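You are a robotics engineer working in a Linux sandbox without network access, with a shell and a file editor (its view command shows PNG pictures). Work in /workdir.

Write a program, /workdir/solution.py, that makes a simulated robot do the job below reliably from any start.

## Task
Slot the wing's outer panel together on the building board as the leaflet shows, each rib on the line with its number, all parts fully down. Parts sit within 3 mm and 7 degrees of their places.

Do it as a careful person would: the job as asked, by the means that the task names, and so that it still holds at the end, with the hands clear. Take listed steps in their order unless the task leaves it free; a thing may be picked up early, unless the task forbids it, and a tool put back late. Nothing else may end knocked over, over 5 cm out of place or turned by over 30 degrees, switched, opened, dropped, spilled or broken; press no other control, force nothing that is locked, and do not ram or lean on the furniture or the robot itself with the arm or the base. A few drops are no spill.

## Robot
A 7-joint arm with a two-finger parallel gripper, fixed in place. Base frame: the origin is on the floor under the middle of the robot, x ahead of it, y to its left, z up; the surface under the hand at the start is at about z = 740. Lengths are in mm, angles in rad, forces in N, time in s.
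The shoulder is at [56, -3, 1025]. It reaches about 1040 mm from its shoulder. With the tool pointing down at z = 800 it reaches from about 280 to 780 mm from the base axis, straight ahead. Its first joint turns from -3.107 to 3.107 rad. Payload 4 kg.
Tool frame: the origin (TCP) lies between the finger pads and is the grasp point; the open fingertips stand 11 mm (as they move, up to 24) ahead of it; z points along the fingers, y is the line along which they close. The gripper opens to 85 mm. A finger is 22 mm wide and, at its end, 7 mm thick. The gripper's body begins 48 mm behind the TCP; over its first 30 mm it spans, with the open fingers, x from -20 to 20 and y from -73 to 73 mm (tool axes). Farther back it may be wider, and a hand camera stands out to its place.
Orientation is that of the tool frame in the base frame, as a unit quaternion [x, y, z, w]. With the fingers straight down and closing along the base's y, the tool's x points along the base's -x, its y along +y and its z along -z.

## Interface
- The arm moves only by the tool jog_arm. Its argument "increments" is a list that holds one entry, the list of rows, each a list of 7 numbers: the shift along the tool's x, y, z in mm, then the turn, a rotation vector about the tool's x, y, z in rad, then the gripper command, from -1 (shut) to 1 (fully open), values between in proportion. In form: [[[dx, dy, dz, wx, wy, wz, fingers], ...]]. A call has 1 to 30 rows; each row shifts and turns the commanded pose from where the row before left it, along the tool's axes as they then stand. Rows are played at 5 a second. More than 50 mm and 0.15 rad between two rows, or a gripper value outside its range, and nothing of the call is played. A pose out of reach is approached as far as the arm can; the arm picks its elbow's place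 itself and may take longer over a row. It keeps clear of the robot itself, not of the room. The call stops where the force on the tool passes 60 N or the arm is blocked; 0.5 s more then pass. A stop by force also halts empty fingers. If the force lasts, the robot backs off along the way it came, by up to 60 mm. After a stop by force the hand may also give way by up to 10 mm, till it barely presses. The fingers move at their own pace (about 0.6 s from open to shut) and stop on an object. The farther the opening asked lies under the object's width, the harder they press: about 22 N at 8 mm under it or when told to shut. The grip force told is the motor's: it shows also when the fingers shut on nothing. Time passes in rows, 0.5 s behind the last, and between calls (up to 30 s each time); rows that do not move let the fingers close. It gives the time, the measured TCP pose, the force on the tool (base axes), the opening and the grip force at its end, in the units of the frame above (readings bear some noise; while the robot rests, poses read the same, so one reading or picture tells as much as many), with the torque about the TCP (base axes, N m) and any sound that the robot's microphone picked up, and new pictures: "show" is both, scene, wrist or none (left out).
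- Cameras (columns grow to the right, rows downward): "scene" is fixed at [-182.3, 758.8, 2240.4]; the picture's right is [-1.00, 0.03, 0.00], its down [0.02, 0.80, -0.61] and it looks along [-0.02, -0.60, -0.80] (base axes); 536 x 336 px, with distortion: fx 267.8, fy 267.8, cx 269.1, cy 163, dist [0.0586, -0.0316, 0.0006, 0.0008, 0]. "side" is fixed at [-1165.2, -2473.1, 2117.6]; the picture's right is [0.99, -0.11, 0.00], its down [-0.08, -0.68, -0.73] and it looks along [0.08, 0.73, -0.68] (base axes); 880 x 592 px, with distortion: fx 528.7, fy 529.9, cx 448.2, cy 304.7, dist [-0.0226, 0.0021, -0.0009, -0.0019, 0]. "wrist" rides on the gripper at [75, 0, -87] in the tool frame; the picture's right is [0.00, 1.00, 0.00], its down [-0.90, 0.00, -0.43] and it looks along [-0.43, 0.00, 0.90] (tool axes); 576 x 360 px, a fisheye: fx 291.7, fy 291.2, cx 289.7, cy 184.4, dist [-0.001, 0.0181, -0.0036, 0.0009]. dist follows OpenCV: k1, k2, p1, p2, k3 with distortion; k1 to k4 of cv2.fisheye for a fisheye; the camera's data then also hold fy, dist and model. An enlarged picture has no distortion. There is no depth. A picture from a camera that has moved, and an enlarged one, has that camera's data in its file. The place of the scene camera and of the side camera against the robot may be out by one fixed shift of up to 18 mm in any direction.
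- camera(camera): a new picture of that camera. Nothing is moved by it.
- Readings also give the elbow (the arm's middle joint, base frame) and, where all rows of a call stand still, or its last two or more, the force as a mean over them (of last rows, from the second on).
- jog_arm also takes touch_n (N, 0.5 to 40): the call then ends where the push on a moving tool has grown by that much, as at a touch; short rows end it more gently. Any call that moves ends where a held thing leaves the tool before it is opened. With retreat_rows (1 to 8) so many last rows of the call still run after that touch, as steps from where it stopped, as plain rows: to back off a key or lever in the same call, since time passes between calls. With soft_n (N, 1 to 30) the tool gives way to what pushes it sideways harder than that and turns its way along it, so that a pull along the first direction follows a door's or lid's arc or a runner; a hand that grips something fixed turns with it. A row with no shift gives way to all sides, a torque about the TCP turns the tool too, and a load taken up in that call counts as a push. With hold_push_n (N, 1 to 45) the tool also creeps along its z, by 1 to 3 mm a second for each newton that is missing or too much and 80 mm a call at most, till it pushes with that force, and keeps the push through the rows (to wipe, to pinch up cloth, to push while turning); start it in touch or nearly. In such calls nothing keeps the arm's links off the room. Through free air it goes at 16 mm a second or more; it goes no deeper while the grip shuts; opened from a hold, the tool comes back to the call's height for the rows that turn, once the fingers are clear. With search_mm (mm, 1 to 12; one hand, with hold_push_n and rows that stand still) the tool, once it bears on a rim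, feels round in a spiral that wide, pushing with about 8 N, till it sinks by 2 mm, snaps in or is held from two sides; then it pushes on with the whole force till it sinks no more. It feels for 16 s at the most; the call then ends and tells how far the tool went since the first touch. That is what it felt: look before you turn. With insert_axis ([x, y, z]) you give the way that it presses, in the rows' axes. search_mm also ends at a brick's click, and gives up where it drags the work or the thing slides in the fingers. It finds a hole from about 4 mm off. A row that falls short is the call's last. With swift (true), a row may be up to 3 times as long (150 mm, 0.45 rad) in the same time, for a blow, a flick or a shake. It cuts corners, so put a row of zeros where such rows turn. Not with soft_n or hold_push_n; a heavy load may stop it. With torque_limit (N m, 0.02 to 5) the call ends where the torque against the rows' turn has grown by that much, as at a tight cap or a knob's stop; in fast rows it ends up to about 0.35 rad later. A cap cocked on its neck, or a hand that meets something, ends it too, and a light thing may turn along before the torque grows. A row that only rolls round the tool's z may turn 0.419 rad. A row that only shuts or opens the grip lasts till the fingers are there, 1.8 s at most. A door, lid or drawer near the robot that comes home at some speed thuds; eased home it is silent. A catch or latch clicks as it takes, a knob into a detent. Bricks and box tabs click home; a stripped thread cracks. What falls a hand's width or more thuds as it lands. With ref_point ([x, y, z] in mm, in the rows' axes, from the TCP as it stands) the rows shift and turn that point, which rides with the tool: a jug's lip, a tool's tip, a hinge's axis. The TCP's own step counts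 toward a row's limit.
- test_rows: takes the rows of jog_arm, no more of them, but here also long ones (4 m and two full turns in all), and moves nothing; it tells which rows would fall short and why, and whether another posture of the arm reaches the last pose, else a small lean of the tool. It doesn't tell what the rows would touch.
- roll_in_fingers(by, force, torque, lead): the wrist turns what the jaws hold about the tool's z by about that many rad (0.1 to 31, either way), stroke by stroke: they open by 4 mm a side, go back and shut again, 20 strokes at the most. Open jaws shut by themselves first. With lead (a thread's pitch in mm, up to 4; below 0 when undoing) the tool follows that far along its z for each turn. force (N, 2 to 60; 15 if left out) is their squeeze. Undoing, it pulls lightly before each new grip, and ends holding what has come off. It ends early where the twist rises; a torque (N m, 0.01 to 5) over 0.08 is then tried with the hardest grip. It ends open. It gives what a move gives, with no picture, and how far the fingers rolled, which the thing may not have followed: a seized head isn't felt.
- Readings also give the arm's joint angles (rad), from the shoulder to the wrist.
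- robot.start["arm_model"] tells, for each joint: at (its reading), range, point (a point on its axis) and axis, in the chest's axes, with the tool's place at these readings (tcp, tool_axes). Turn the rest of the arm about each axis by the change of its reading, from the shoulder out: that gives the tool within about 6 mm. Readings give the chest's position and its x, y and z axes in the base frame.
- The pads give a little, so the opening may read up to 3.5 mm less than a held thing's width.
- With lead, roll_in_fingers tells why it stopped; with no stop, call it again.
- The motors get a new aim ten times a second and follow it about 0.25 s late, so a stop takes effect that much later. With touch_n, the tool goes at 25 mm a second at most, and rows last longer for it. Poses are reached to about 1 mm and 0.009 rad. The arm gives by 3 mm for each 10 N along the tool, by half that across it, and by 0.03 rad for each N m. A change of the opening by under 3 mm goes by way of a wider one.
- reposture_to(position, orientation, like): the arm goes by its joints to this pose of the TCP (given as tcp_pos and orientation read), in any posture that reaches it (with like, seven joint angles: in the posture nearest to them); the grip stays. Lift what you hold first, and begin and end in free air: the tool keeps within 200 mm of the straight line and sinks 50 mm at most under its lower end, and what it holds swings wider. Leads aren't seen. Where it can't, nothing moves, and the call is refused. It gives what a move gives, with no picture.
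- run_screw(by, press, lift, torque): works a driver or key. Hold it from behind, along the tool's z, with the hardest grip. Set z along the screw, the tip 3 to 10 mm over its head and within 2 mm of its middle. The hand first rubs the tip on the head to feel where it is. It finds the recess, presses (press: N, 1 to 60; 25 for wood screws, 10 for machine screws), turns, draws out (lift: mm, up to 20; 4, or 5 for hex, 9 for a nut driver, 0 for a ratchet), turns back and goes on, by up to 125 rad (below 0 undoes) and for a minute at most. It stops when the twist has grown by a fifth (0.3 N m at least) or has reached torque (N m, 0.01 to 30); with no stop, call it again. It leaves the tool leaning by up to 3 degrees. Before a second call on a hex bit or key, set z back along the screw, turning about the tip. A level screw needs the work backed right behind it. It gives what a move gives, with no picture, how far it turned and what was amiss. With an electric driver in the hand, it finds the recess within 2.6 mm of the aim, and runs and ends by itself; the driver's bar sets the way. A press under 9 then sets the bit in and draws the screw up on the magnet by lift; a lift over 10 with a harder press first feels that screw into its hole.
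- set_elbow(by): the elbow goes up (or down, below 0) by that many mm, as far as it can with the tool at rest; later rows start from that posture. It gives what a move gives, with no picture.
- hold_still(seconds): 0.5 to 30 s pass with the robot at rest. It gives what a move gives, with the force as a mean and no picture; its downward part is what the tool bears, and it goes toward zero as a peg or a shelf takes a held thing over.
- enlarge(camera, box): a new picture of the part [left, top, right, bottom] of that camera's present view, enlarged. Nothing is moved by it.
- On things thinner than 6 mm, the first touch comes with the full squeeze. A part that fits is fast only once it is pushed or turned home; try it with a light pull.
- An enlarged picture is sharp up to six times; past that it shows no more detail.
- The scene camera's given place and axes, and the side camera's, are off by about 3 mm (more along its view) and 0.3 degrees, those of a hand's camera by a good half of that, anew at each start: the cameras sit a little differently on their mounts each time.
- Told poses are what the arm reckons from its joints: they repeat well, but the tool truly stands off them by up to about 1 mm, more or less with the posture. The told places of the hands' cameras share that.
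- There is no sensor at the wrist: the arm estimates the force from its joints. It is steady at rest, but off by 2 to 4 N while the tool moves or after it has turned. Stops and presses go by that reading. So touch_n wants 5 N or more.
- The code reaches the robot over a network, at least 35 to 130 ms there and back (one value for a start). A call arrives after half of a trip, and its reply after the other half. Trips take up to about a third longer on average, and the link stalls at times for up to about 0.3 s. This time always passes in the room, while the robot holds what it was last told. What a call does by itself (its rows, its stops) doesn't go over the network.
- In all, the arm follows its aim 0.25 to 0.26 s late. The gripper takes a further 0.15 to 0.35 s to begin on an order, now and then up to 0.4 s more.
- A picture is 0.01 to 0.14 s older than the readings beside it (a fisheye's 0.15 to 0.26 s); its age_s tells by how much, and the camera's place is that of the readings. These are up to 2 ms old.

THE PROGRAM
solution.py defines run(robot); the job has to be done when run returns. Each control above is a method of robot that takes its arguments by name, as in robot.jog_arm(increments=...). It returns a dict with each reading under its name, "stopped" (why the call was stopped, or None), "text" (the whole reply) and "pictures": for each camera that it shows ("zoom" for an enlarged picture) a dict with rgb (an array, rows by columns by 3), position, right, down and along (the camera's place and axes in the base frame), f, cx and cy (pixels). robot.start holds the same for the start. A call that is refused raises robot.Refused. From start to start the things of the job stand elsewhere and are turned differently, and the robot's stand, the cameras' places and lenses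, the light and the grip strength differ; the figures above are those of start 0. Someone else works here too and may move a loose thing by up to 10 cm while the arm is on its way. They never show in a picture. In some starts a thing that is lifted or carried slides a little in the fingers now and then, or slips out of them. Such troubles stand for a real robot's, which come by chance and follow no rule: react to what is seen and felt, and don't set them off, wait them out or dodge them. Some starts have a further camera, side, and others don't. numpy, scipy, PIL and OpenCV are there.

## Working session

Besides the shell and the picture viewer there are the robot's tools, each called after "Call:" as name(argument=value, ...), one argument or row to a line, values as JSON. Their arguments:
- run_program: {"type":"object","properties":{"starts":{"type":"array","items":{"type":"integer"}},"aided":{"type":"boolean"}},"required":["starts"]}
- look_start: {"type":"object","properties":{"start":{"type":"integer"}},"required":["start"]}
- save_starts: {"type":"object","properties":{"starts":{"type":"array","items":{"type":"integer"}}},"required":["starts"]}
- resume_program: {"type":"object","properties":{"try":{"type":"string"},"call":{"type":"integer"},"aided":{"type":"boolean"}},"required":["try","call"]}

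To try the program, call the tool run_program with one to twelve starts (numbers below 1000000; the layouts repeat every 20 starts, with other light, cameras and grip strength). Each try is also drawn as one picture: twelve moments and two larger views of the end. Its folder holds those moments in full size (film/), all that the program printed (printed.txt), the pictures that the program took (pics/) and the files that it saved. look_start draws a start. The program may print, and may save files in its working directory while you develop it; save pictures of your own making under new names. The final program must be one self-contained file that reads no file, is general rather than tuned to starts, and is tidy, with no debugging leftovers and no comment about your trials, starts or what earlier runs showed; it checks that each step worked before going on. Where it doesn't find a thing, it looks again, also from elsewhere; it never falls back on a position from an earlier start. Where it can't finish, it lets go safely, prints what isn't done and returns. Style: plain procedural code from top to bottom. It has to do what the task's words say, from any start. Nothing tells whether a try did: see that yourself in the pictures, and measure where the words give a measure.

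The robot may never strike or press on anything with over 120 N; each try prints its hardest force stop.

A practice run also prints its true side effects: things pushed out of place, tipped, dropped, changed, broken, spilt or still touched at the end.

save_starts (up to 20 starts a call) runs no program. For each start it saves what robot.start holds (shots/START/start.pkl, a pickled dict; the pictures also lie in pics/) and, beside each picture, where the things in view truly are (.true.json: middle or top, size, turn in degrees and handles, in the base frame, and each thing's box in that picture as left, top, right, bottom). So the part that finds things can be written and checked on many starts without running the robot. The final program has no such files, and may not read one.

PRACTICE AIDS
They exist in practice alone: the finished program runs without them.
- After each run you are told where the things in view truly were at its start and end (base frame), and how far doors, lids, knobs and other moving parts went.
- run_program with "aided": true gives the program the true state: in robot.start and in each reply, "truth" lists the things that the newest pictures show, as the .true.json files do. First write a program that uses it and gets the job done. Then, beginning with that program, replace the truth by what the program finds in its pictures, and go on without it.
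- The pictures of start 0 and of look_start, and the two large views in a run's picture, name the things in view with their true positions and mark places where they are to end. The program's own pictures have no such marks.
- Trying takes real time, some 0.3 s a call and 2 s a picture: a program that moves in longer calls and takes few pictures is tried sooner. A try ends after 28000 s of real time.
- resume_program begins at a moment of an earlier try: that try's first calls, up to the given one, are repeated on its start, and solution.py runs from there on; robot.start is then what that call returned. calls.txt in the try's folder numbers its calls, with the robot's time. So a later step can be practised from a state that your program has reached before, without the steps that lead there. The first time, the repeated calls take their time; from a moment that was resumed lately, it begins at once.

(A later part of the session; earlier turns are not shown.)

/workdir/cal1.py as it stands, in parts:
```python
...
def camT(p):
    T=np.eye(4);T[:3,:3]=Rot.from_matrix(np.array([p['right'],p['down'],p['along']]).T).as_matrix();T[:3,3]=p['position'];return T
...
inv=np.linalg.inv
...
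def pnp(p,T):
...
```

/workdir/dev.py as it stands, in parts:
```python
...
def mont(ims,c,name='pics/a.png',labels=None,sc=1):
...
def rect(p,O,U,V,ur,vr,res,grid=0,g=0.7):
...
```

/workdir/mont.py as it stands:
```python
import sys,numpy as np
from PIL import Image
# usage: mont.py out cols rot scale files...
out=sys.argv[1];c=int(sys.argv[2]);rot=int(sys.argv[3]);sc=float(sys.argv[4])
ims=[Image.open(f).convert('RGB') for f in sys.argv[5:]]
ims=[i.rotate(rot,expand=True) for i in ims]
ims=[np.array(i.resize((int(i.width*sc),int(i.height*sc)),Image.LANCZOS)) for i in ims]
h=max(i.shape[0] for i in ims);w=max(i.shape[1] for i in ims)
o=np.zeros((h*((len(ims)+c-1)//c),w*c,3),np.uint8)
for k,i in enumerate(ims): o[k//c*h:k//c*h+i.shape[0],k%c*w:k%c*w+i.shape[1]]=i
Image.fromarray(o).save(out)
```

```bash
cd /workdir; cut -c1-150 runs/006_start0/printed.txt | sed 's/ 85.1 .* None//'
```

```text
goto [ 450. -100. 1000.] err [-0.4 -0.1  0.3] [ 0.      0.0028 -0.0006] None 4.0 [-0.464, 0.286, -0.271, 1.688, 0.077, 1.18, -1.396]
goto [600.  70. 860.] err [ 0.  -0.2 -0.3] [ 0.0026 -0.0067  0.0021] None 7.3 [-0.136, 0.785, -0.482, 1.405, 0.394, 1.044, -0.864]
zero 8.1 [0. 0. 0.] [0. 0. 0.] [-0.5, -3.4, 3.4]
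x 0.2 8.9 [-0.09  0.04  0.1 ] [0. 0. 0.] [-0.7, -3.2, 3.2]
x 0.4 9.8 [-0.09  0.04  0.1 ] [0. 0. 0.] [-0.9, -2.8, 2.9]
x 0.6 10.6 [-0.09  0.04  0.1 ] [0. 0. 0.] [-1.0, -2.8, 2.9]
x 0.8 11.4 [ 0.99 -0.25  0.31] [0. 0. 0.] [-0.9, -2.6, 2.2]
x 1.0 12.3 [ 0.9  -0.2   0.31] [0. 0. 0.] [-0.7, -2.8, 2.5]
x 1.2 13.1 [1.28 0.84 0.31] [0. 0. 0.] [0.1, -2.4, 2.6]
x 1.4 14.0 [1.23 0.75 0.21] [0. 0. 0.] [0.3, -2.1, 3.1]
x 1.6 14.8 [1.23 0.74 0.31] [0. 0. 0.] [0.7, -2.1, 3.2]
x 1.8 15.7 [1.73 0.62 0.41] [ 2.  -0.4  0. ] [0.4, -2.8, 3.5]
x 2.0 16.5 [ 1.86  0.67 -0.19] [0. 0. 0.] [0.7, -3.1, 3.2]
x 2.2 17.4 [ 1.86  0.67 -0.09] [0. 0. 0.] [0.5, -2.8, 3.0]
x 2.4 18.2 [ 2.9   0.29 -0.38] [0. 0. 0.] [0.1, -2.7, 3.3]
x 2.6 19.0 [ 2.77  0.25 -0.18] [0. 0. 0.] [0.9, -2.3, 2.9]
x 2.8 19.9 [ 2.77  0.25 -0.18] [0. 0. 0.] [0.7, -2.0, 3.1]
x 2.6 20.7 [ 2.77  0.25 -0.18] [0. 0. 0.] [0.9, -2.1, 3.1]
x 2.4 21.6 [ 2.77  0.25 -0.18] [0. 0. 0.] [0.8, -1.8, 2.9]
x 2.2 22.4 [ 2.77  0.25 -0.18] [0. 0. 0.] [0.9, -2.0, 2.9]
x 2.0 23.5 [ 1.77  0.71 -0.19] [0. 0. 0.] [1.3, -2.6, 2.4]
x 1.8 24.3 [ 1.82  0.58 -0.19] [0. 0. 0.] [1.5, -3.0, 2.5]
x 1.6 25.1 [ 1.82  0.58 -0.19] [0. 0. 0.] [1.5, -2.9, 2.6]
x 1.4 26.0 [ 1.82  0.58 -0.19] [0. 0. 0.] [1.6, -2.8, 2.6]
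x 1.2 26.8 [ 1.82  0.58 -0.19] [0. 0. 0.] [1.5, -2.6, 2.3]
x 1.0 27.7 [0.58 0.06 0.1 ] [0. 0. 0.] [0.2, -3.4, 3.4]
x 0.8 28.5 [0.71 0.11 0.01] [0. 0. 0.] [0.5, -3.4, 3.2]
x 0.6 29.4 [0.71 0.11 0.01] [0. 0. 0.] [0.8, -3.1, 3.0]
x 0.4 30.2 [0.71 0.11 0.01] [0. 0. 0.] [1.0, -3.3, 2.9]
x 0.2 31.0 [0.71 0.11 0.01] [0. 0. 0.] [0.7, -3.4, 3.1]
x 0.0 31.9 [0.71 0.11 0.01] [0. 0. 0.] [0.7, -3.0, 3.0]
trick x -0.28 34.1 [-0.28  0.57  0.2 ] [ 1.1 -4.3  1.9] [1.3, -3.1, 2.7]
trick x -0.28 36.4 [-0.95  0.33  0.09] [ 1.1 -4.3 -0. ] [0.0, -3.4, 3.5]
trick x -0.28 38.6 [-0.64  0.75 -0.1 ] [-0.9 -3.9  1.9] [0.4, -2.5, 3.6]
trick x -0.28 40.8 [-1.05  0.82  0.1 ] [ 3.5 -2.8  0. ] [0.4, -3.1, 3.1]
trick x -0.28 43.1 [-1.4   0.55  0.19] [-0.4 -2.   1.9] [-0.4, -2.8, 5.0]
trick x -0.28 45.3 [-1.4   0.55  0.09] [-0.9 -3.9 -0. ] [0.9, -2.1, 4.6]
trick y +0.28 47.6 [-1.61 -0.13 -0.31] [-0.9 -3.9 -2. ] [0.9, -3.8, 2.1]
trick y +0.28 49.8 [-1.68  0.9  -0.11] [-0.9 -3.9 -0. ] [0.5, -2.2, 2.8]
trick y +0.28 52.0 [-1.42  1.44  0.29] [-0.9 -3.9 -0. ] [1.2, -4.0, 2.2]
trick y +0.28 54.3 [-1.65  1.44  0.09] [-1.3 -5.9 -0. ] [0.0, -3.3, 2.3]
trick y +0.28 56.5 [-1.52  1.71 -0.11] [-1.3 -5.9 -2. ] [0.7, -2.9, 4.0]
trick y +0.28 58.8 [-1.83  1.74  0.19] [ 0.7 -6.3 -2. ] [1.0, -3.6, 2.2]
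trick c +2.7 61.0 [-1.56  1.84 -0.21] [ 3.5 -2.8  3.9] [-0.6, -2.3, 2.8]
trick c +2.7 63.3 [-2.02  2.05 -0.11] [ 0.6 -6.3  6.3] [1.5, -3.4, 3.5]
trick c +2.7 65.5 [-1.44  2.34 -0.5 ] [ 6.5 -7.6  8.3] [0.4, -3.3, 3.2]
trick c +2.7 67.8 [-1.97  2.15 -0.51] [ 4.9 -5.2 12.2] [-0.4, -1.8, 2.5]
trick c +2.7 70.0 [-1.39  2.2  -0.2 ] [ 3.4 -2.8 12.2] [1.4, -3.8, 3.6]
trick c +2.7 72.2 [-1.48  2.02 -0.1 ] [ 2.5 -6.7 14.5] [-1.2, -2.8, 2.5]
there and back +0.3 73.7 [-0.97  1.23 -0.  ] [ 2.5 -6.7 14.5] [0.0, -4.1, 3.8]
there and back +0.3 75.1 [-0.67  1.64 -0.  ] [ 2.5 -6.7 14.5] [0.6, -4.6, 2.5]
there and back +0.3 76.5 [-0.73  2.22  0.1 ] [ 2.5 -6.7 14.5] [0.3, -3.1, 2.4]
there and back +0.3 78.0 [-0.18  2.19 -0.4 ] [ 2.5 -6.7 14.5] [1.0, -2.6, 2.4]
there and back +0.3 79.4 [-0.04  1.56  0.1 ] [ 2.5 -6.7 14.5] [1.4, -3.8, 3.0]
there and back +0.3 80.8 [0.05 1.75 0.  ] [ 2.5 -6.7 14.5] [1.4, -2.6, 2.8]
there and back +0.3 82.3 [0.45 1.67 0.11] [ 2.5 -6.7 14.5] [0.1, -4.5, 2.7]
there and back +0.3 83.7 [ 0.67  1.9  -0.09] [ 2.5 -6.7 14.5] [-0.5, -3.7, 4.0]
up and back +0.3 85.8 [1.11 2.13 0.01] [ 2.5 -6.7 14.5] [-0.1, -2.5, 4.3]
up and back +0.3 87.8 [ 0.84  2.26 -0.29] [ 2.5 -6.7 14.5] [-0.3, -1.9, 4.0]
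up and back +0.3 89.9 [2.14 2.2  0.02] [ 2.5 -6.7 14.5] [0.4, -2.8, 2.5]
up and back +0.3 91.9 [ 2.24  1.93 -0.08] [ 2.5 -6.7 14.5] [-0.5, -2.9, 3.3]
up and back +0.3 94.0 [2.09 2.11 0.42] [ 2.1 -8.7 14.5] [0.3, -2.8, 3.5]
up and back +0.3 96.0 [2.72 2.26 0.22] [ 2.5 -6.7 14.5] [0.7, -3.7, 3.9]
up and back +0.3 98.0 [2.63 2.08 0.22] [ 2.5 -6.7 14.5] [0.1, -1.2, 4.2]
up and back +0.3 100.1 [3.27 1.78 0.13] [ 2.5 -6.7 14.5] [0.7, -2.8, 3.3]
turn and back +2.5 101.9 [ 3.18  1.6  -0.27] [ 2.5 -6.8 20.4] [0.5, -2.0, 6.1]
turn and back +2.5 103.8 [ 3.27  1.78 -0.17] [ 2.5 -6.8 20.4] [-0.9, -3.7, 3.7]
turn and back +2.5 105.6 [3.31 1.87 0.03] [ 2.9 -4.8 28.6] [1.1, -2.0, 2.8]
turn and back +2.5 107.4 [ 3.27  1.78 -0.27] [ 1.  -4.4 26.7] [0.3, -3.1, 3.7]
turn and back +2.5 109.3 [ 3.18  1.82 -0.07] [ 1.  -4.4 33. ] [0.9, -3.1, 3.3]
turn and back +2.5 111.1 [ 3.13  1.73 -0.07] [ 1.  -4.4 33. ] [0.3, -2.7, 3.3]
turn and back +2.5 113.0 [3.17 2.04 0.13] [ 0.5 -6.3 36.9] [-0.3, -3.7, 3.2]
turn and back +2.5 114.8 [3.13 1.95 0.13] [ 0.5 -6.3 34.9] [0.1, -2.5, 3.4]
grip 1 116.1 [3.09 1.86 0.03] [ 2.5 -6.8 34.9] [0.2, -2.3, 2.9]
grip 0 118.0 [3.09 1.86 0.03] [ 2.5 -6.8 34.9] [0.2, -2.1, 3.4] 42.9 0.1 None
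grip -0.7 119.9 [3.09 1.86 0.03] [ 2.5 -6.8 34.9] [0.4, -2.3, 3.4] 12.9 0.0 None
grip -1 121.7 [3.09 1.86 0.03] [ 2.5 -6.8 34.9] [0.8, -2.0, 3.3] 0.0 17.3 None
goto [550.  72. 785.] err [-0.3 -0.1  0.1] [ 0.002  -0.0004  0.0001] None 123.9 [-0.113, 0.806, -0.419, 1.656, 0.436, 0.775, -0.948]
0 125.1 [0. 0. 0.] [0. 0. 0.] [0.0, -3.1, 3.6] 0.0 17.9 None
[549.7, 71.9, 785.1]
touch 127.7 [0.57 0.27 6.  ] [0. 0. 0.] [0.1, 0.7, 1.2] 0.0 18.3 stopped in row 10: the force on the tool changed by as much as was asked; the command
time: 127.7
tcp_pos: [550.1, 71.4, 779.1]
orientation: [0.976, -0.219, 0.0, 0.001]
contact_force: [0.1, 0.7, 1.2]
torque: [0.01, 0.17, -0.03]
finger_gap: 0.0
grip_force: 18.3
joint angles: [-0.11, 0.817, -0.412, 1.658, 0.44, 0.763, -0.951]
elbow: [361.8, -40.0, 1315.1]
joints allow a turn about the tool's z of: [3.316, -4.538]
chest position: [-0.0, 0.1, 1024.8]
chest axes: [[1.0, 0.0, 0.0], [0.0, 1.0, 0.0], [0.0, 0.0, 1.0]]
stopped in row 10: the force on the tool changed by as much as was asked; the commanded pose now lies on the row's line, as far along as the tool got
0 128.9 [0.75 0.18 6.  ] [0. 0. 0.] [0.5, 0.5, 1.0] 0.0 17.8 None
up 130.4 [0.44 0.22 4.8 ] [0. 0. 0.] [0.8, 0.1, 1.0] 0.0 17.8 None
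up 131.8 [0.4  0.14 4.  ] [0. 0. 0.] [0.4, -0.8, 0.3] 0.0 17.8 None
up 133.3 [0.17 0.13 2.9 ] [0. 0. 0.] [0.8, 0.3, -0.7] 0.0 17.7 None
up 134.7 [0.31 0.18 1.9 ] [0. 0. 0.] [0.4, -0.4, -1.0] 0.0 17.8 None
up 136.2 [0.35 0.5  0.9 ] [0. 0. 0.] [0.4, -0.1, -1.5] 0.0 17.8 None
up 137.6 [ 0.44  0.23 -0.1 ] [0. 0. 0.] [1.3, 0.0, -1.3] 0.0 17.9 None
down 139.0 [0.26 0.32 1.  ] [0. 0. 0.] [0.7, 0.5, -1.0] 0.0 17.2 None
down 140.5 [0.26 0.54 2.2 ] [0. 0. 0.] [0.3, 0.3, 0.2] 0.0 18.1 None
down 141.9 [0.53 0.41 3.  ] [0. 0. 0.] [0.3, -0.4, -0.3] 0.0 17.6 None
down 143.3 [0.3 0.4 4.1] [0. 0. 0.] [0.8, 0.3, -0.2] 0.0 18.0 None
down 144.8 [0.35 0.27 5.  ] [0. 0. 0.] [1.6, 0.1, -0.4] 0.0 17.4 None
down 146.2 [0.62 0.36 6.1 ] [0. 0. 0.] [0.9, 0.3, -0.1] 0.0 17.7 None
down 147.7 [0.62 0.36 6.1 ] [0. 0. 0.] [0.8, 0.6, 1.9] 0.0 17.9 None
down 149.2 [0.62 0.36 6.1 ] [0. 0. 0.] [-0.2, 0.1, 4.0] 0.0 18.1 None
down 150.6 [0.62 0.36 6.1 ] [0. 0. 0.] [-0.8, 0.2, 6.1] 0.0 17.6 None
down 152.1 [0.62 0.36 6.2 ] [0. 0. 0.] [-1.5, -0.4, 7.9] 0.0 18.0 None
time: 152.1
tcp_pos: [550.1, 71.3, 778.9]
orientation: [0.976, -0.219, 0.0, 0.001]
contact_force: [-1.5, -0.4, 7.9]
mean force: [-1.54, -0.36, 8.0]
torque: [-0.02, 0.3, -0.01]
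finger_gap: 0.0
grip_force: 18.0
joint angles: [-0.108, 0.817, -0.41, 1.658, 0.438, 0.761, -0.949]
elbow: [362.1, -39.1, 1314.9]
joints allow a turn about the tool's z of: [3.316, -4.538]
chest position: [-0.2, 0.1, 1024.8]
chest axes: [[1.0, 0.0, 0.0002], [0.0, 1.0, 0.0], [-0.0002, 0.0, 1.0]]
0 154.9 [0.62 0.36 6.2 ] [0. 0. 0.] [-1.5, -0.2, 8.0] 0.0 18.2 None
0 157.5 [0.62 0.36 6.2 ] [0. 0. 0.] [-1.4, 0.1, 8.2] 0.0 17.8 None
0 160.2 [0.62 0.36 6.2 ] [0. 0. 0.] [-1.4, 0.0, 8.2] 0.0 17.2 None
up 161.6 [0.48 0.32 0.  ] [0. 0. 0.] [0.6, 0.2, -0.7] 0.0 17.6 None
goto [560.   0. 950.] err [-0.8  0.3 -0.8] [-0.0034  0.005  -0.0035] None 165.4 [-0.052, 0.531, -0.077, 1.468, 0.04, 1.141, -1.974]
goto [660. -60. 900.] err [0.6 0.3 0.4] [-0.0045 -0.0075  0.008 ] None 169.3 [0.202, 0.592, 0.415, 1.695, -0.398, 0.478, -2.922]
goto [660. -60. 900.] err [-0.2 -0.5  0.1] [ 0.0013 -0.0004 -0.0058] None 170.9 [0.209, 0.59, 0.431, 1.705, -0.438, 0.468, -2.894]
```

```bash
cd /workdir; cat > t3.py <<'E'
from cal1 import *
L=pickle.load(open('runs/006_start0/log.pkl','rb'))
H,B=pickle.load(open('cal0.pkl','rb'))
s=.43;c=np.sqrt(1-s*s)
M=np.array([[0,-c,-s,75],[1,0,0,0],[0,-s,c,-87.1],[0,0,0,1]])
def cor(i):
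    p=dict(L[i][1]);T=M@H;p['position']=T[:3,3];p['right'],p['down'],p['along']=T[:3,:3].T;return p
ims=[rect(cor(i),[11,0,0],[0,1,0],[0,0,1],(-70,70) if i<2 else (-35,35),(-25,30),.1,5,.45) for i in range(4)]
mont([ims[0],ims[1],np.hstack(ims[2:])],1)
E
python3 t3.py; python3 mont.py pics/b.png 2 180 1.3 $(ls runs/006_start0/pics/*.png | tail -2)
```

```text
(no output)
```

View /workdir/pics/a.png

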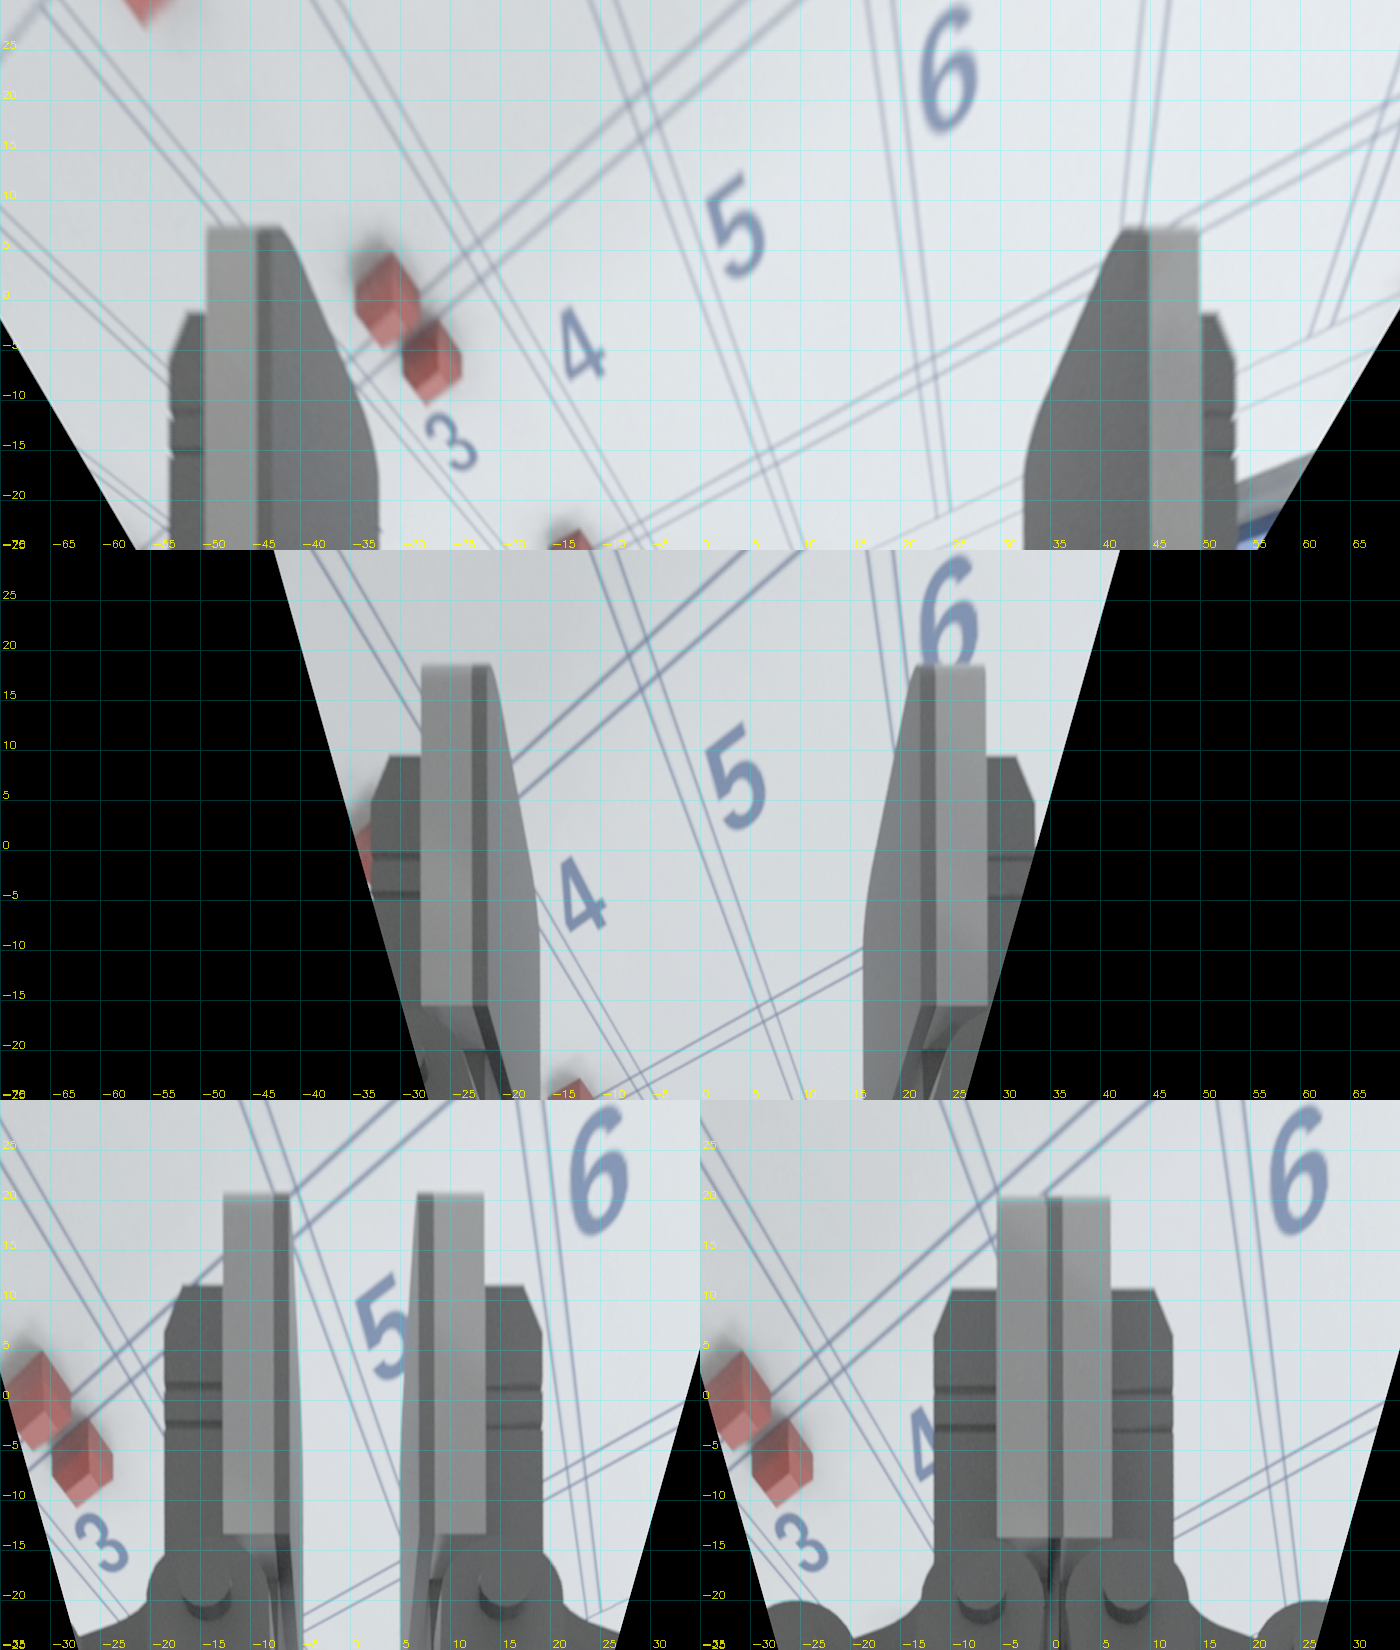

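View /workdir/pics/b.png

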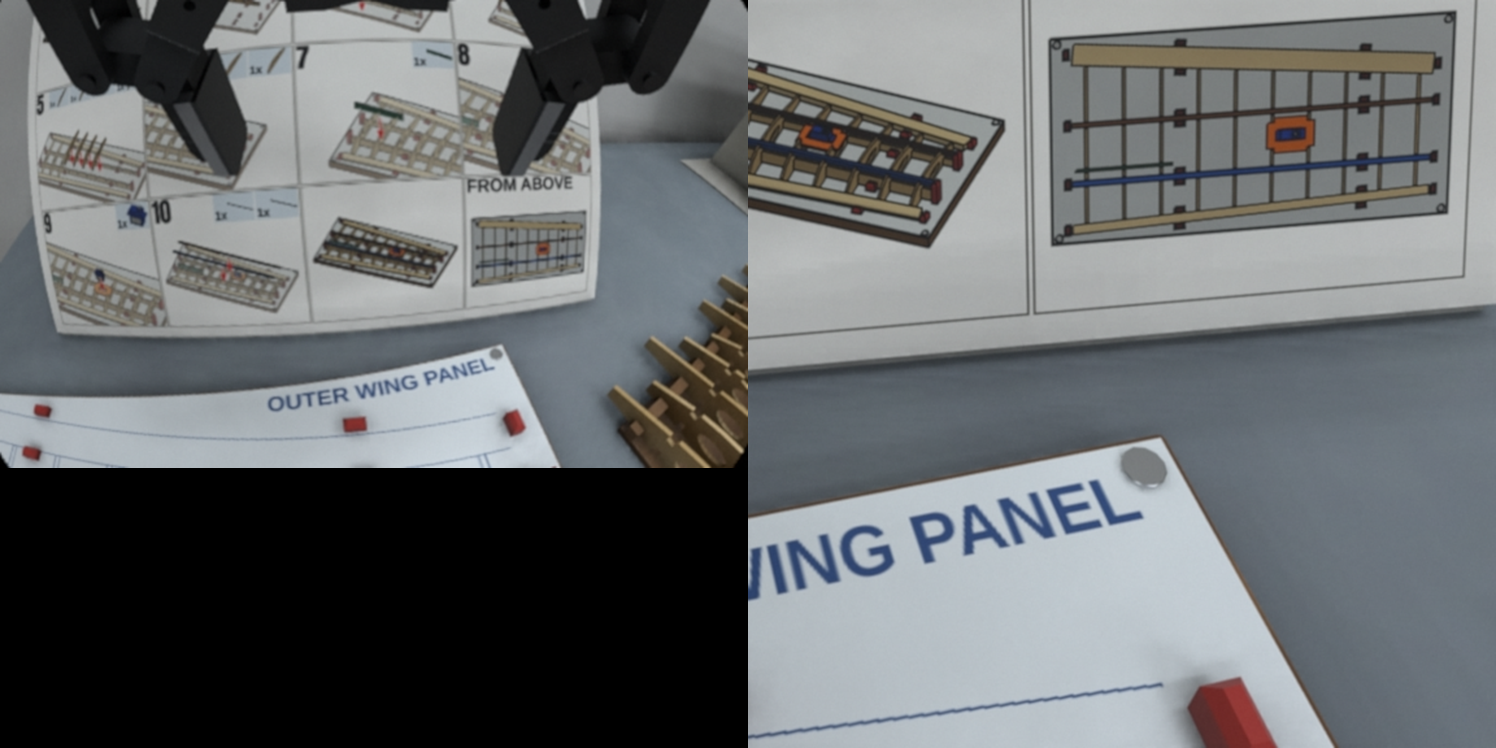

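```bash
mkdir -p /workdir/src; cd /workdir; cat > src/a_geom.py <<'E'
"""Dry fit of the wing's outer panel on its building board.

Every part has a small solid model. Poses come from fitting the models' edges to pictures
of the hand camera; seating is felt from the arm's height and then checked by sight.
Lengths are in mm and poses are 4 x 4 matrices. In the board's frame, which the parts share,
x runs from the root to the tip, y from the main spar to the trailing edge, and z up.
"""
import itertools

import cv2
import numpy as np
from numpy.linalg import inv, norm
from scipy.optimize import least_squares, linear_sum_assignment
from scipy.spatial.transform import Rotation


# ---------------------------------------------------------------- poses

def frame(shift=(0, 0, 0), turn=(0, 0, 0)):
    pose = np.eye(4)
    pose[:3, :3] = Rotation.from_rotvec(turn).as_matrix()
    pose[:3, 3] = shift
    return pose


def twist(pose):
    """The shift and the rotation vector of a pose, as six numbers."""
    return np.r_[pose[:3, 3], Rotation.from_matrix(pose[:3, :3]).as_rotvec()]


def moved(pose, points):
    return np.asarray(points) @ pose[:3, :3].T + pose[:3, 3]


def raised(pose, height):
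    return frame((0, 0, height)) @ pose


def turn_about(point, turn):
    return frame(point, turn) @ frame(-np.asarray(point, float))


def unit(vectors):
    return vectors / np.maximum(norm(vectors, axis=-1, keepdims=True), 1e-9)


def wrapped(angle):
    return (angle + np.pi) % (2 * np.pi) - np.pi


def heading(vector):
    return np.arctan2(vector[1], vector[0])


# ---------------------------------------------------------------- solid models

CELL = 0.2  # grid on which a plate's outline is drawn


def within(solid, flat):
    """Which points of a plate's plane lie inside its outline."""
    cells = np.rint((flat - solid["corner"]) / CELL).astype(int)
    rows, columns = solid["mask"].shape
    return solid["mask"][cells[..., 1].clip(0, rows - 1), cells[..., 0].clip(0, columns - 1)] > 0


def spread(start, end, spacing, least=2):
    count = max(least, int(norm(end - start) / spacing))
    return start + (end - start) * ((np.arange(count) + 1) / (count + 1))[:, None]


def plate(outline, axis, low, high, hole=None, pose=np.eye(4)):
    """An outline in two axes, drawn out along the third from low to high.

    Its edge samples hold a point, a direction and the normals of the two faces that meet
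    there; its skin samples hold a point and a normal.
    """
    loops = [np.array(loop, float) for loop in (outline, hole) if loop is not None]
    corner = loops[0].min(0) - 1
    mask = np.zeros(np.rint((loops[0].max(0) + 1 - corner) / CELL).astype(int)[::-1], np.uint8)
    cv2.fillPoly(mask, [np.rint((loop - corner) / CELL).astype(np.int32) for loop in loops], 1)
    axes = pose @ np.eye(4)[:, [a for a in range(3) if a != axis] + [axis, 3]]
    solid = {"mask": mask, "corner": corner, "axes": axes,
             "box": np.array([[*loops[0].min(0), low], [*loops[0].max(0), high]])}
    out = np.array([0, 0, 1.0])
    edges, skin = [], []
    for loop, sense in zip(loops, (1, -1)):
        ring = np.c_[loop, np.zeros(len(loop))]
        ways = unit(np.roll(ring, -1, 0) - ring)
        normals = np.cross(ways, out) * sense * np.sign(cv2.contourArea(loop.astype(np.float32), True))
        for i, (start, end) in enumerate(zip(ring, np.roll(ring, -1, 0))):
            for point in spread(start, end, 4, 1 + (norm(end - start) > 2.5)):
                edges.append((point + low * out, ways[i], normals[i], -out))
                edges.append((point + high * out, ways[i], normals[i], out))
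                skin += [(p, normals[i]) for p in spread(point + low * out, point + high * out, 6, 1)]
            edges += [(p, out, normals[i - 1], normals[i]) for p in spread(start + low * out, start + high * out, 4)]
    grid = np.array(list(itertools.product(*spread(*solid["box"][:, :2], 5, 4).T)))
    inner = np.all([within(solid, grid + step) for step in ((1, 0), (-1, 0), (0, 1), (0, -1))], 0)
    for flat in grid[inner][::max(1, int(inner.sum() * 16 / (mask.sum() * CELL ** 2)))]:
        skin += [(np.r_[flat, low], -out), (np.r_[flat, high], out)]
    solid["edges"] = carried_samples(axes, np.array(edges))
    solid["skin"] = carried_samples(axes, np.array(skin))
    solid["corners"] = moved(axes, [[*flat, level] for flat in loops[0] for level in (low, high)])
    return solid


def carried_samples(pose, samples):
    result = samples @ pose[:3, :3].T
    result[:, 0] += pose[:3, 3]
    return result


def body(*solids):
    model = {key: np.concatenate([solid[key] for solid in solids]) for key in ("edges", "skin", "corners")}
    model["solids"] = solids
    model["middle"] = (model["corners"].min(0) + model["corners"].max(0)) / 2
    model["size"] = np.ptp(model["corners"], axis=0)
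    return model


def oblong(left, right, low, high):
    return [(left, low), (right, low), (right, high), (left, high)]


def slot(middle, width, mouth, floor, lead=1.5):
    """The corners of a slot with a bevelled mouth, from left to right."""
    throat = mouth + np.sign(floor - mouth) * 1.3 * lead
    side = [(width / 2 + lead, mouth), (width / 2, throat), (width / 2, floor)]
    return [(middle - u, v) for u, v in side] + [(middle + u, v) for u, v in side[::-1]]


def hidden(points, eye, obstacles):
    """Which points are screened from the eye by any of the (model, pose) obstacles."""
    result = np.zeros(len(points), bool)
    for model, pose in obstacles:
        for solid in model["solids"]:
            back = inv(pose @ solid["axes"])
            starts = moved(back, points)
            ways = moved(back, eye) - starts + 1e-9
            crossings = (solid["box"][:, None] - starts) / ways
            first, last = crossings.min(0).max(1).clip(0, 1), crossings.max(0).min(1).clip(0, 1)
            hit = np.flatnonzero((first < last) & ~result)
            steps = first[hit, None] + (last - first)[hit, None] * np.linspace(0, 1, 16) ** 1.5
            result[hit] = within(solid, starts[hit, None, :2] + steps[..., None] * ways[hit, None, :2]).any(1)
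    return result

E
cat > ba.py <<'E'
exec(open('src/a_geom.py').read())
from dev import *
from cal1 import camT
from scipy import ndimage as ndi
np.set_printoptions(suppress=True,precision=2,linewidth=170)
L=pickle.load(open('runs/005_start0/log.pkl','rb'))
H,B=pickle.load(open('cal0.pkl','rb'))
B=frame([508.75,73.3,754.2],[0,0,-np.pi/2-.0013])
def cor(i):
    p=dict(L[i][1]);T=inv(B)@camT(p)@H;p['position']=T[:3,3];p['right'],p['down'],p['along']=T[:3,:3].T;return p
if __name__=='__main__':
    X,Y,Z=np.eye(3)
    o=rect(cor(6),[114,0,0],Y,Z,(-60,120),(-5,18),.1,5);o[:,900:]=rect(cor(7),[114,0,0],Y,Z,(-60,120),(-5,18),.1,5)[:,900:]
    ims=[o,np.hstack([rect(cor(13),[0,y,0],X,Z,(a,a+36),(-5,38),.1,5) for y,a in((-6,180),(56,180),(95,180),(52.6,105),(-9.4,105))])]
    ims.append(np.hstack([rect(cor(i),[0,0,z],X,Y,(a,a+70),(-70,160),.2,10) for i,a,z in((0,-230,0),(5,-230,0),(2,160,0),(3,160,0),(1,-115,0))]))
    Image.fromarray(np.vstack([np.pad(i,((0,0),(0,1800-i.shape[1]),(0,0))) for i in ims])).save('pics/a.png')
E
python3 ba.py
```

```text
(no output)
```

View /workdir/pics/a.png

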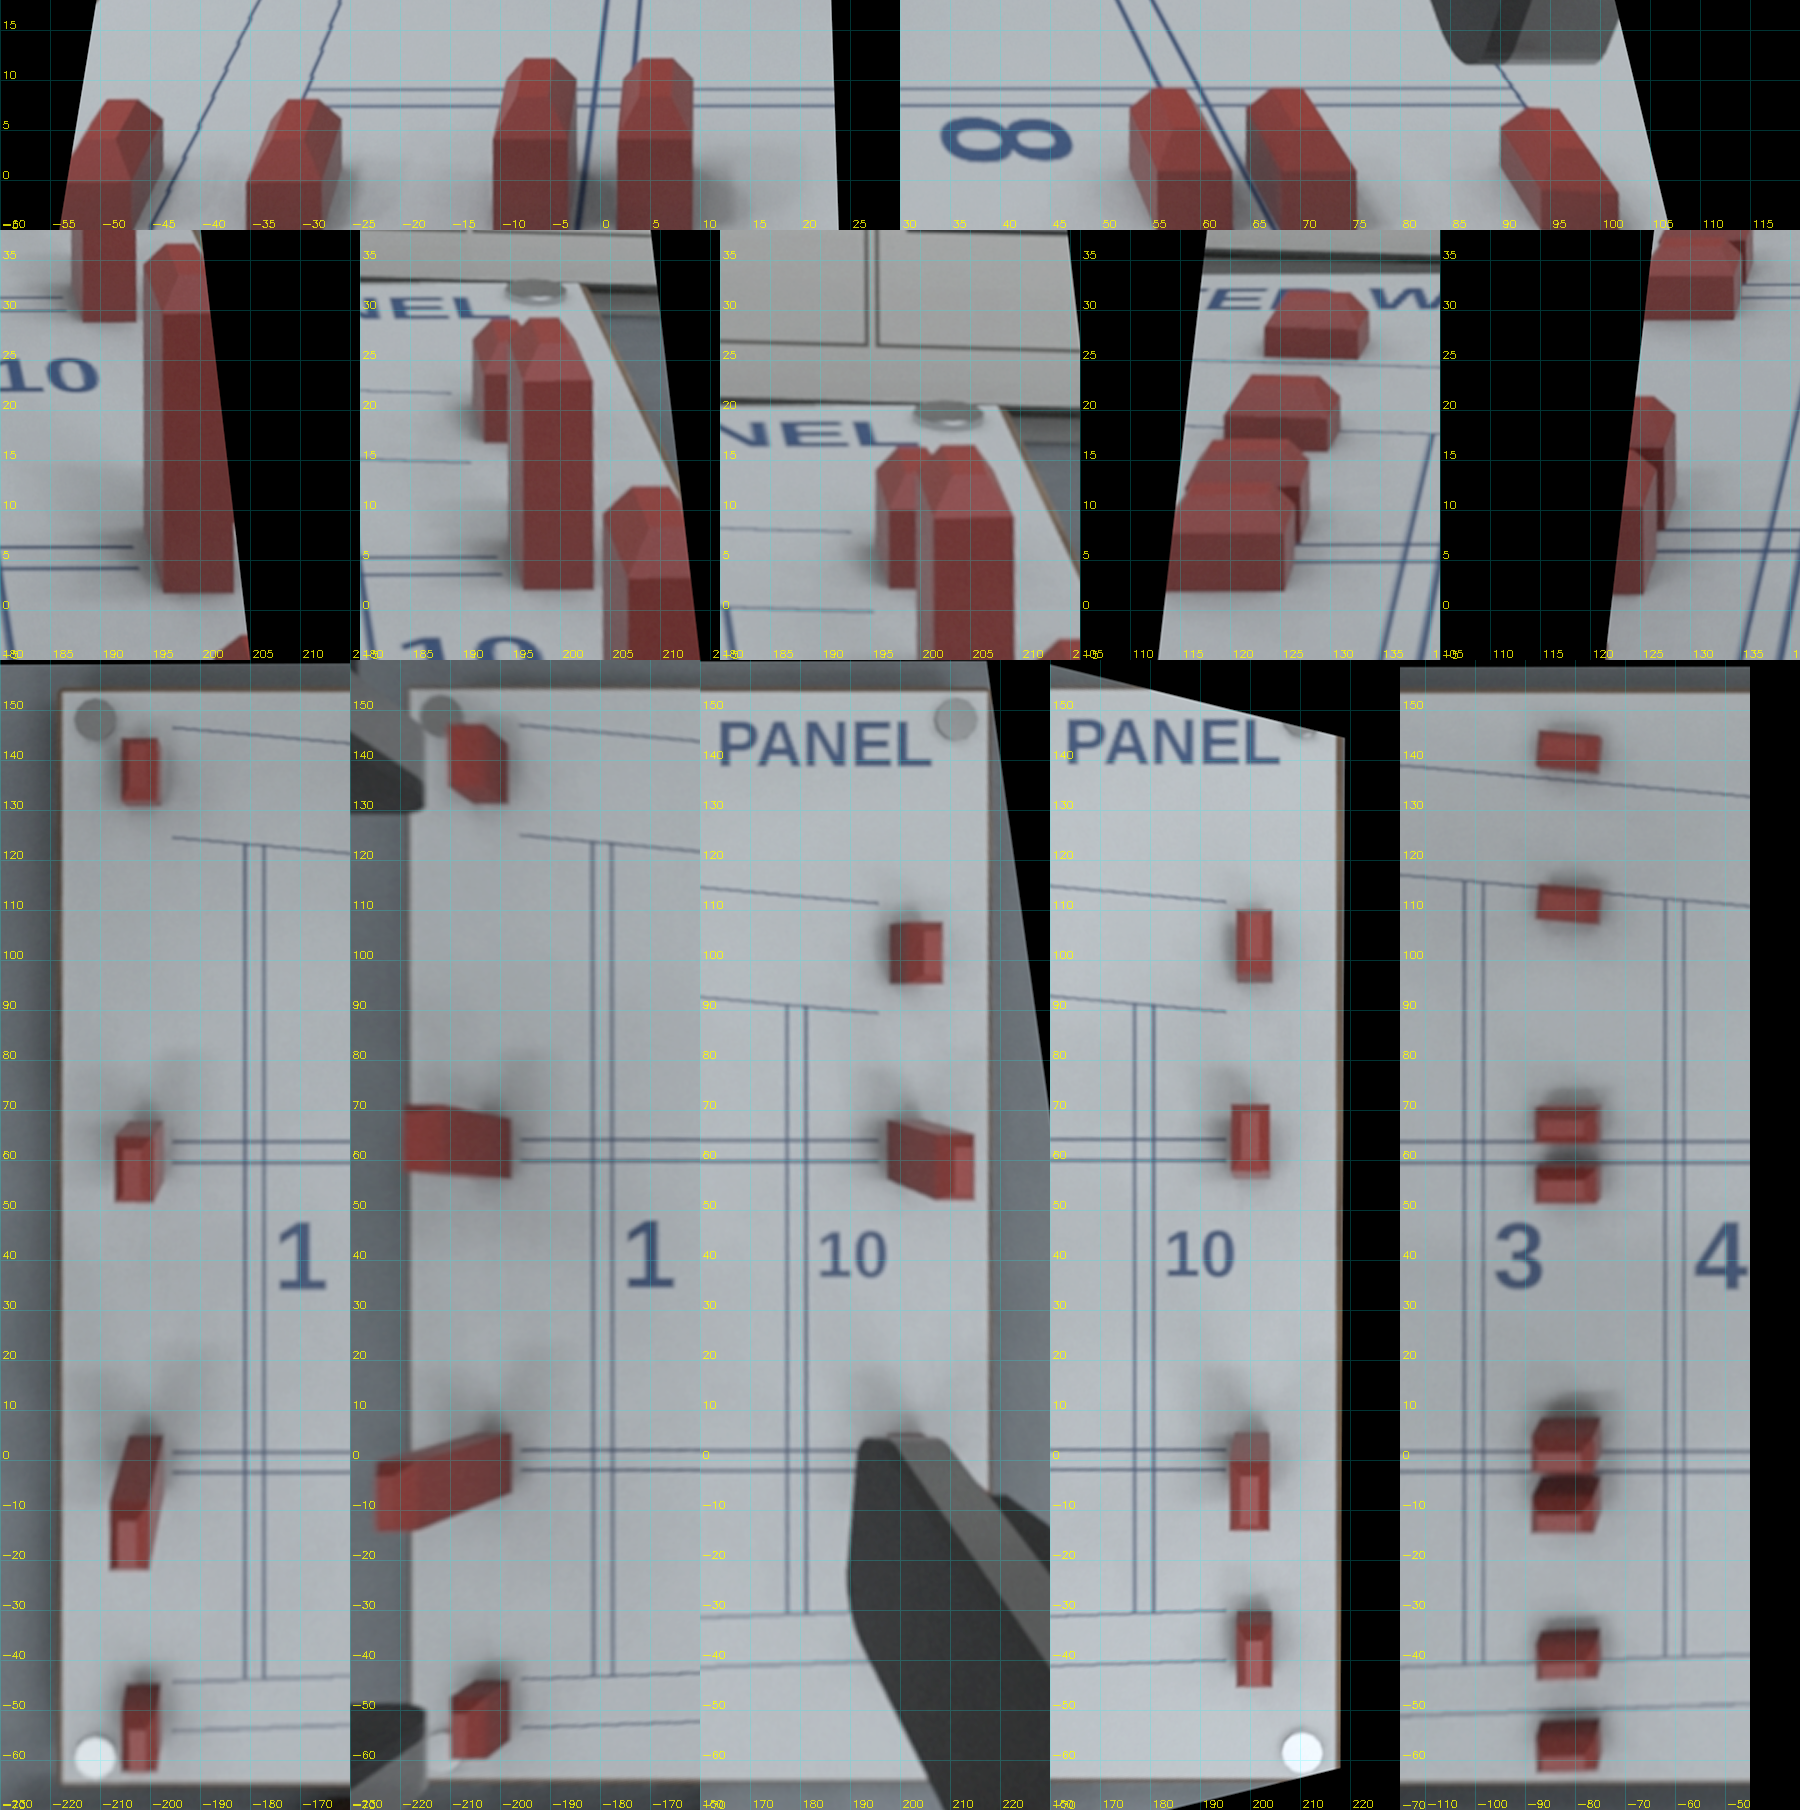

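```bash
cd /workdir; cat > ba2.py <<'E'
from ba import *
def maps(rgb):
    lg=cv2.GaussianBlur(np.log(rgb.astype(np.float32)+40),(0,0),0.8)
    gx=cv2.Sobel(lg,-1,1,0,scale=1/8);gy=cv2.Sobel(lg,-1,0,1,scale=1/8)
    E=np.dstack([(gx*gx).mean(2),(gx*gy).mean(2),(gy*gy).mean(2)])
    r=cv2.GaussianBlur(lg[...,0],(0,0),0.7)
    I=np.dstack([cv2.Sobel(r,-1,*o,scale=1/4) for o in((2,0),(1,1),(0,2))])
    return E,I
def pr(p,T,P):
    q=moved(T,P);return np.c_[p['cx']+p['f']*q[:,0]/q[:,2],p['cy']+p['f']*q[:,1]/q[:,2]]
def match(p,T,P,D,M,r,thr):
    u=pr(p,T,P);d=unit(pr(p,T,P+D*.1)-u);n=np.c_[-d[:,1],d[:,0]]
    ts=np.arange(-r,r+.01,.1);q=(u[:,None]+n[:,None]*ts[:,None]).astype(np.float32)
    m=cv2.remap(M,q[...,0],q[...,1],cv2.INTER_CUBIC)
    s=np.einsum('ijk,ik->ij',m,np.c_[n[:,0]**2,2*n[:,0]*n[:,1],n[:,1]**2])
    k=(s*np.exp(-(ts/r)**2*.0)).argmax(1);ok=(s[np.arange(len(k)),k]>thr)&(k>0)&(k<len(ts)-1)&(u.min(1)>5)&(u.max(1)<570)
    return u+n*ts[k][:,None],n,ok
le=lambda x:-36.9+.0347*x
te=lambda x:107+-.0903*x
blocks=[]
for x in(-80,120):
    for y,h,a in((5.9,8,0),(-5.9,8,0),(67.9,5,0),(56.1,5,0),(le(x)+3.9,4,.0347),(le(x)-13.9,4,.0347),(te(x)-3.9,3,-.09),(te(x)+26,3,-.09)): blocks.append([x,y,h,a])
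for x in(-200,200):
    for y,h in((0,28),(62,21),(le(x)-5,7),(te(x)+12,7)): blocks.append([x,y,h,np.pi/2])
blocks=np.array(blocks);b0=blocks.copy()
def blk(b):
    T=frame([b[0],b[1],0],[0,0,b[3]])
    return body(plate(oblong(-6,6,-3.5,3.5),2,0,b[2],pose=T),plate(oblong(-4,4,-1.5,1.5),2,0,b[2]+4,pose=T))
import cal1
P,D,ID=cal1.P.copy(),cal1.D,cal1.ID
P[:,0]*=.9956;Nn=np.abs(D[:,[1,0,2]])
ix=[0,1,2,3,4,5,11,6,7,12,13]
T0=[inv(camT(L[i][1])@H)@B for i in ix];Ms=[maps(L[i][1]['rgb']) for i in ix]
cal1.P=P
Ts=[cal1.pnp(L[i][1],T)[0] if j<7 else T for j,(i,T) in enumerate(zip(ix,T0))]
ix=ix[:7];n=len(ix)
dl=np.zeros(24)
for r in(4,3,2,2,1.5):
    ms=[blk(b) for b in blocks];E=np.concatenate([m['edges'] for m in ms]);BI=np.concatenate([[k]*len(m['edges']) for k,m in enumerate(ms)])
    obs=[]
    for j,i in enumerate(ix):
        p=L[i][1];eye=inv(Ts[j])[:3,3];w=unit(eye-E[:,0]);f1=(E[:,2]*w).sum(1);f2=(E[:,3]*w).sum(1)
        vis=(np.maximum(f1,f2)>.05)&(np.minimum(f1,f2)<0)&~hidden(E[:,0]+.3*unit(E[:,2]+E[:,3]),eye,[(m,np.eye(4)) for m in ms])
        t,nn,ok=match(p,Ts[j],E[:,0],E[:,1],Ms[j][0],r,.02**2);ok&=vis
        t2,n2,ok2=match(p,Ts[j],P+Nn*dl[ID][:,None],D,Ms[j][1],r,.005)
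        obs.append((t[ok],nn[ok],ok,t2[ok2],n2[ok2],ok2))
    def fn(x):
        db=x[6*n:6*n+72].reshape(-1,3);d=x[6*n+72:6*n+96];out=[]
        Q=E[:,0]+db[BI]*np.c_[np.ones((len(E),2)),E[:,0,2]>blocks[BI,2]-.01]
        for j,i in enumerate(ix):
            T=Ts[j]@frame(x[6*j:6*j+3],x[6*j+3:6*j+6]/100);t,nn,ok,t2,n2,ok2=obs[j];p=L[i][1]
            out+=[((pr(p,T,Q[ok])-t)*nn).sum(1),((pr(p,T,(P+Nn*(dl+d)[ID][:,None])[ok2])-t2)*n2).sum(1)]
            out.append(twist(frame(x[-6:-3],x[-3:]/100)@inv(T0[j])@frame(x[-12:-9],x[-9:-6]/100)@T)*[1,1,1,300,300,300]*.7)
        bb=blocks[:,:3]+db-b0[:,:3]
        out+=[bb.ravel()*.02,x[-12:-6]*.05,np.array([bb[[16,17,20,21],0].mean(),bb[0:4,1].mean(),bb[8:12,1].mean()])*5]
        return np.concatenate(out)
    s=least_squares(fn,np.zeros(6*n+108),loss='soft_l1',f_scale=.3,max_nfev=12);x=s.x
    blocks[:,:3]+=x[6*n:6*n+72].reshape(-1,3);dl+=x[6*n+72:6*n+96]
    for j in range(n): Ts[j]=Ts[j]@frame(x[6*j:6*j+3],x[6*j+3:6*j+6]/100)
    print(r,np.median(abs(s.fun)),x[-12:])
print(np.c_[blocks,blocks[:,:3]-b0[:,:3]])
print([round(float(((P+Nn*dl[ID][:,None])*Nn).sum(1)[ID==k][0]),2) for k in range(24)])
for j in range(n): print(twist(frame(x[-6:-3],x[-3:]/100)@inv(T0[j])@frame(x[-12:-9],x[-9:-6]/100)@Ts[j])*[1,1,1,1e3,1e3,1e3])
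E
time python3 ba2.py
```

```text
4 0.03618831836800497 [-0.53 -0.25 -2.    0.09  0.2   0.02 -0.28  0.13  0.56 -0.14  0.14 -0.04]
3 0.010190261018417196 [-0.54 -0.29 -2.1   0.08  0.21  0.02 -0.31  0.17  0.59 -0.13  0.14 -0.04]
2 0.005818876804270649 [-0.54 -0.32 -2.19  0.08  0.21  0.02 -0.33  0.16  0.67 -0.13  0.15 -0.04]
2 0.002965267349902706 [-0.54 -0.31 -2.2   0.08  0.21  0.02 -0.34  0.15  0.66 -0.13  0.15 -0.04]
1.5 0.00361353577499301 [-0.55 -0.31 -2.21  0.08  0.21  0.02 -0.34  0.14  0.67 -0.13  0.15 -0.04]
[[ -81.8     5.19    8.93    0.     -1.8    -0.71    0.93]
 [ -81.85   -6.65    8.74    0.     -1.85   -0.75    0.74]
 [ -81.84   68.63    5.59    0.     -1.84    0.73    0.59]
 [ -81.83   56.86    5.56    0.     -1.83    0.76    0.56]
 [ -81.88  -37.59    4.71    0.03   -1.88   -1.81    0.71]
 [ -81.87  -55.83    4.75    0.03   -1.87   -2.26    0.75]
 [ -81.88  112.59    3.54   -0.09   -1.88    2.27    0.54]
 [ -81.86  143.2     3.64   -0.09   -1.86    2.98    0.64]
 [ 122.85    5.08    9.72    0.      2.85   -0.82    1.72]
 [ 122.79   -6.69    8.89    0.      2.79   -0.79    0.89]
 [ 122.81   68.64    5.91    0.      2.81    0.74    0.91]
 [ 122.82   56.94    5.81    0.      2.82    0.84    0.81]
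 [ 122.77  -30.48    4.74    0.03    2.77   -1.65    0.74]
 [ 122.77  -48.72    4.67    0.03    2.77   -2.08    0.67]
 [ 122.83   94.15    3.77   -0.09    2.83    1.88    0.77]
 [ 122.8   124.78    3.62   -0.09    2.8     2.61    0.62]
 [-204.77   -0.79   27.94    1.57   -4.77   -0.79   -0.06]
 [-204.77   62.83   20.49    1.57   -4.77    0.83   -0.51]
 [-205.4   -51.      7.08    1.57   -5.4    -2.16    0.08]
 [-205.4   138.61    7.37    1.57   -5.4     1.55    0.37]
 [ 204.77   -0.38   29.69    1.57    4.77   -0.38    1.69]
 [ 204.77   62.73   21.34    1.57    4.77    0.73    0.34]
 [ 205.27  -36.75    8.65    1.57    5.27   -1.79    1.65]
 [ 205.25  102.35    8.08    1.57    5.25    1.41    1.08]]
[-184.79, -180.93, -144.11, -140.28, -103.45, -99.62, -62.8, -58.99, -22.16, -18.39, 18.48, 22.24, 59.08, 62.89, 99.71, 103.55, 140.35, 144.19, 181.0, 184.85, -2.22, 1.82, 60.35, 64.64]
[3.27 0.02 0.49 0.46 0.29 0.09]
[ 0.05 -0.09 -0.12 -0.28 -0.18  0.12]
[-3.16  0.09 -0.12 -0.89  0.19  0.21]
[-3.39  0.03 -0.2   0.    0.13 -0.2 ]
[-0.11 -0.06 -0.01  0.56  0.38 -0.4 ]
[ 3.17  0.05  0.41 -0.34 -0.87  0.06]
[ 0.06 -0.04 -0.23  0.4  -0.01  0.11]
real	0m44.365s
user	0m55.157s
sys	0m0.530s
```

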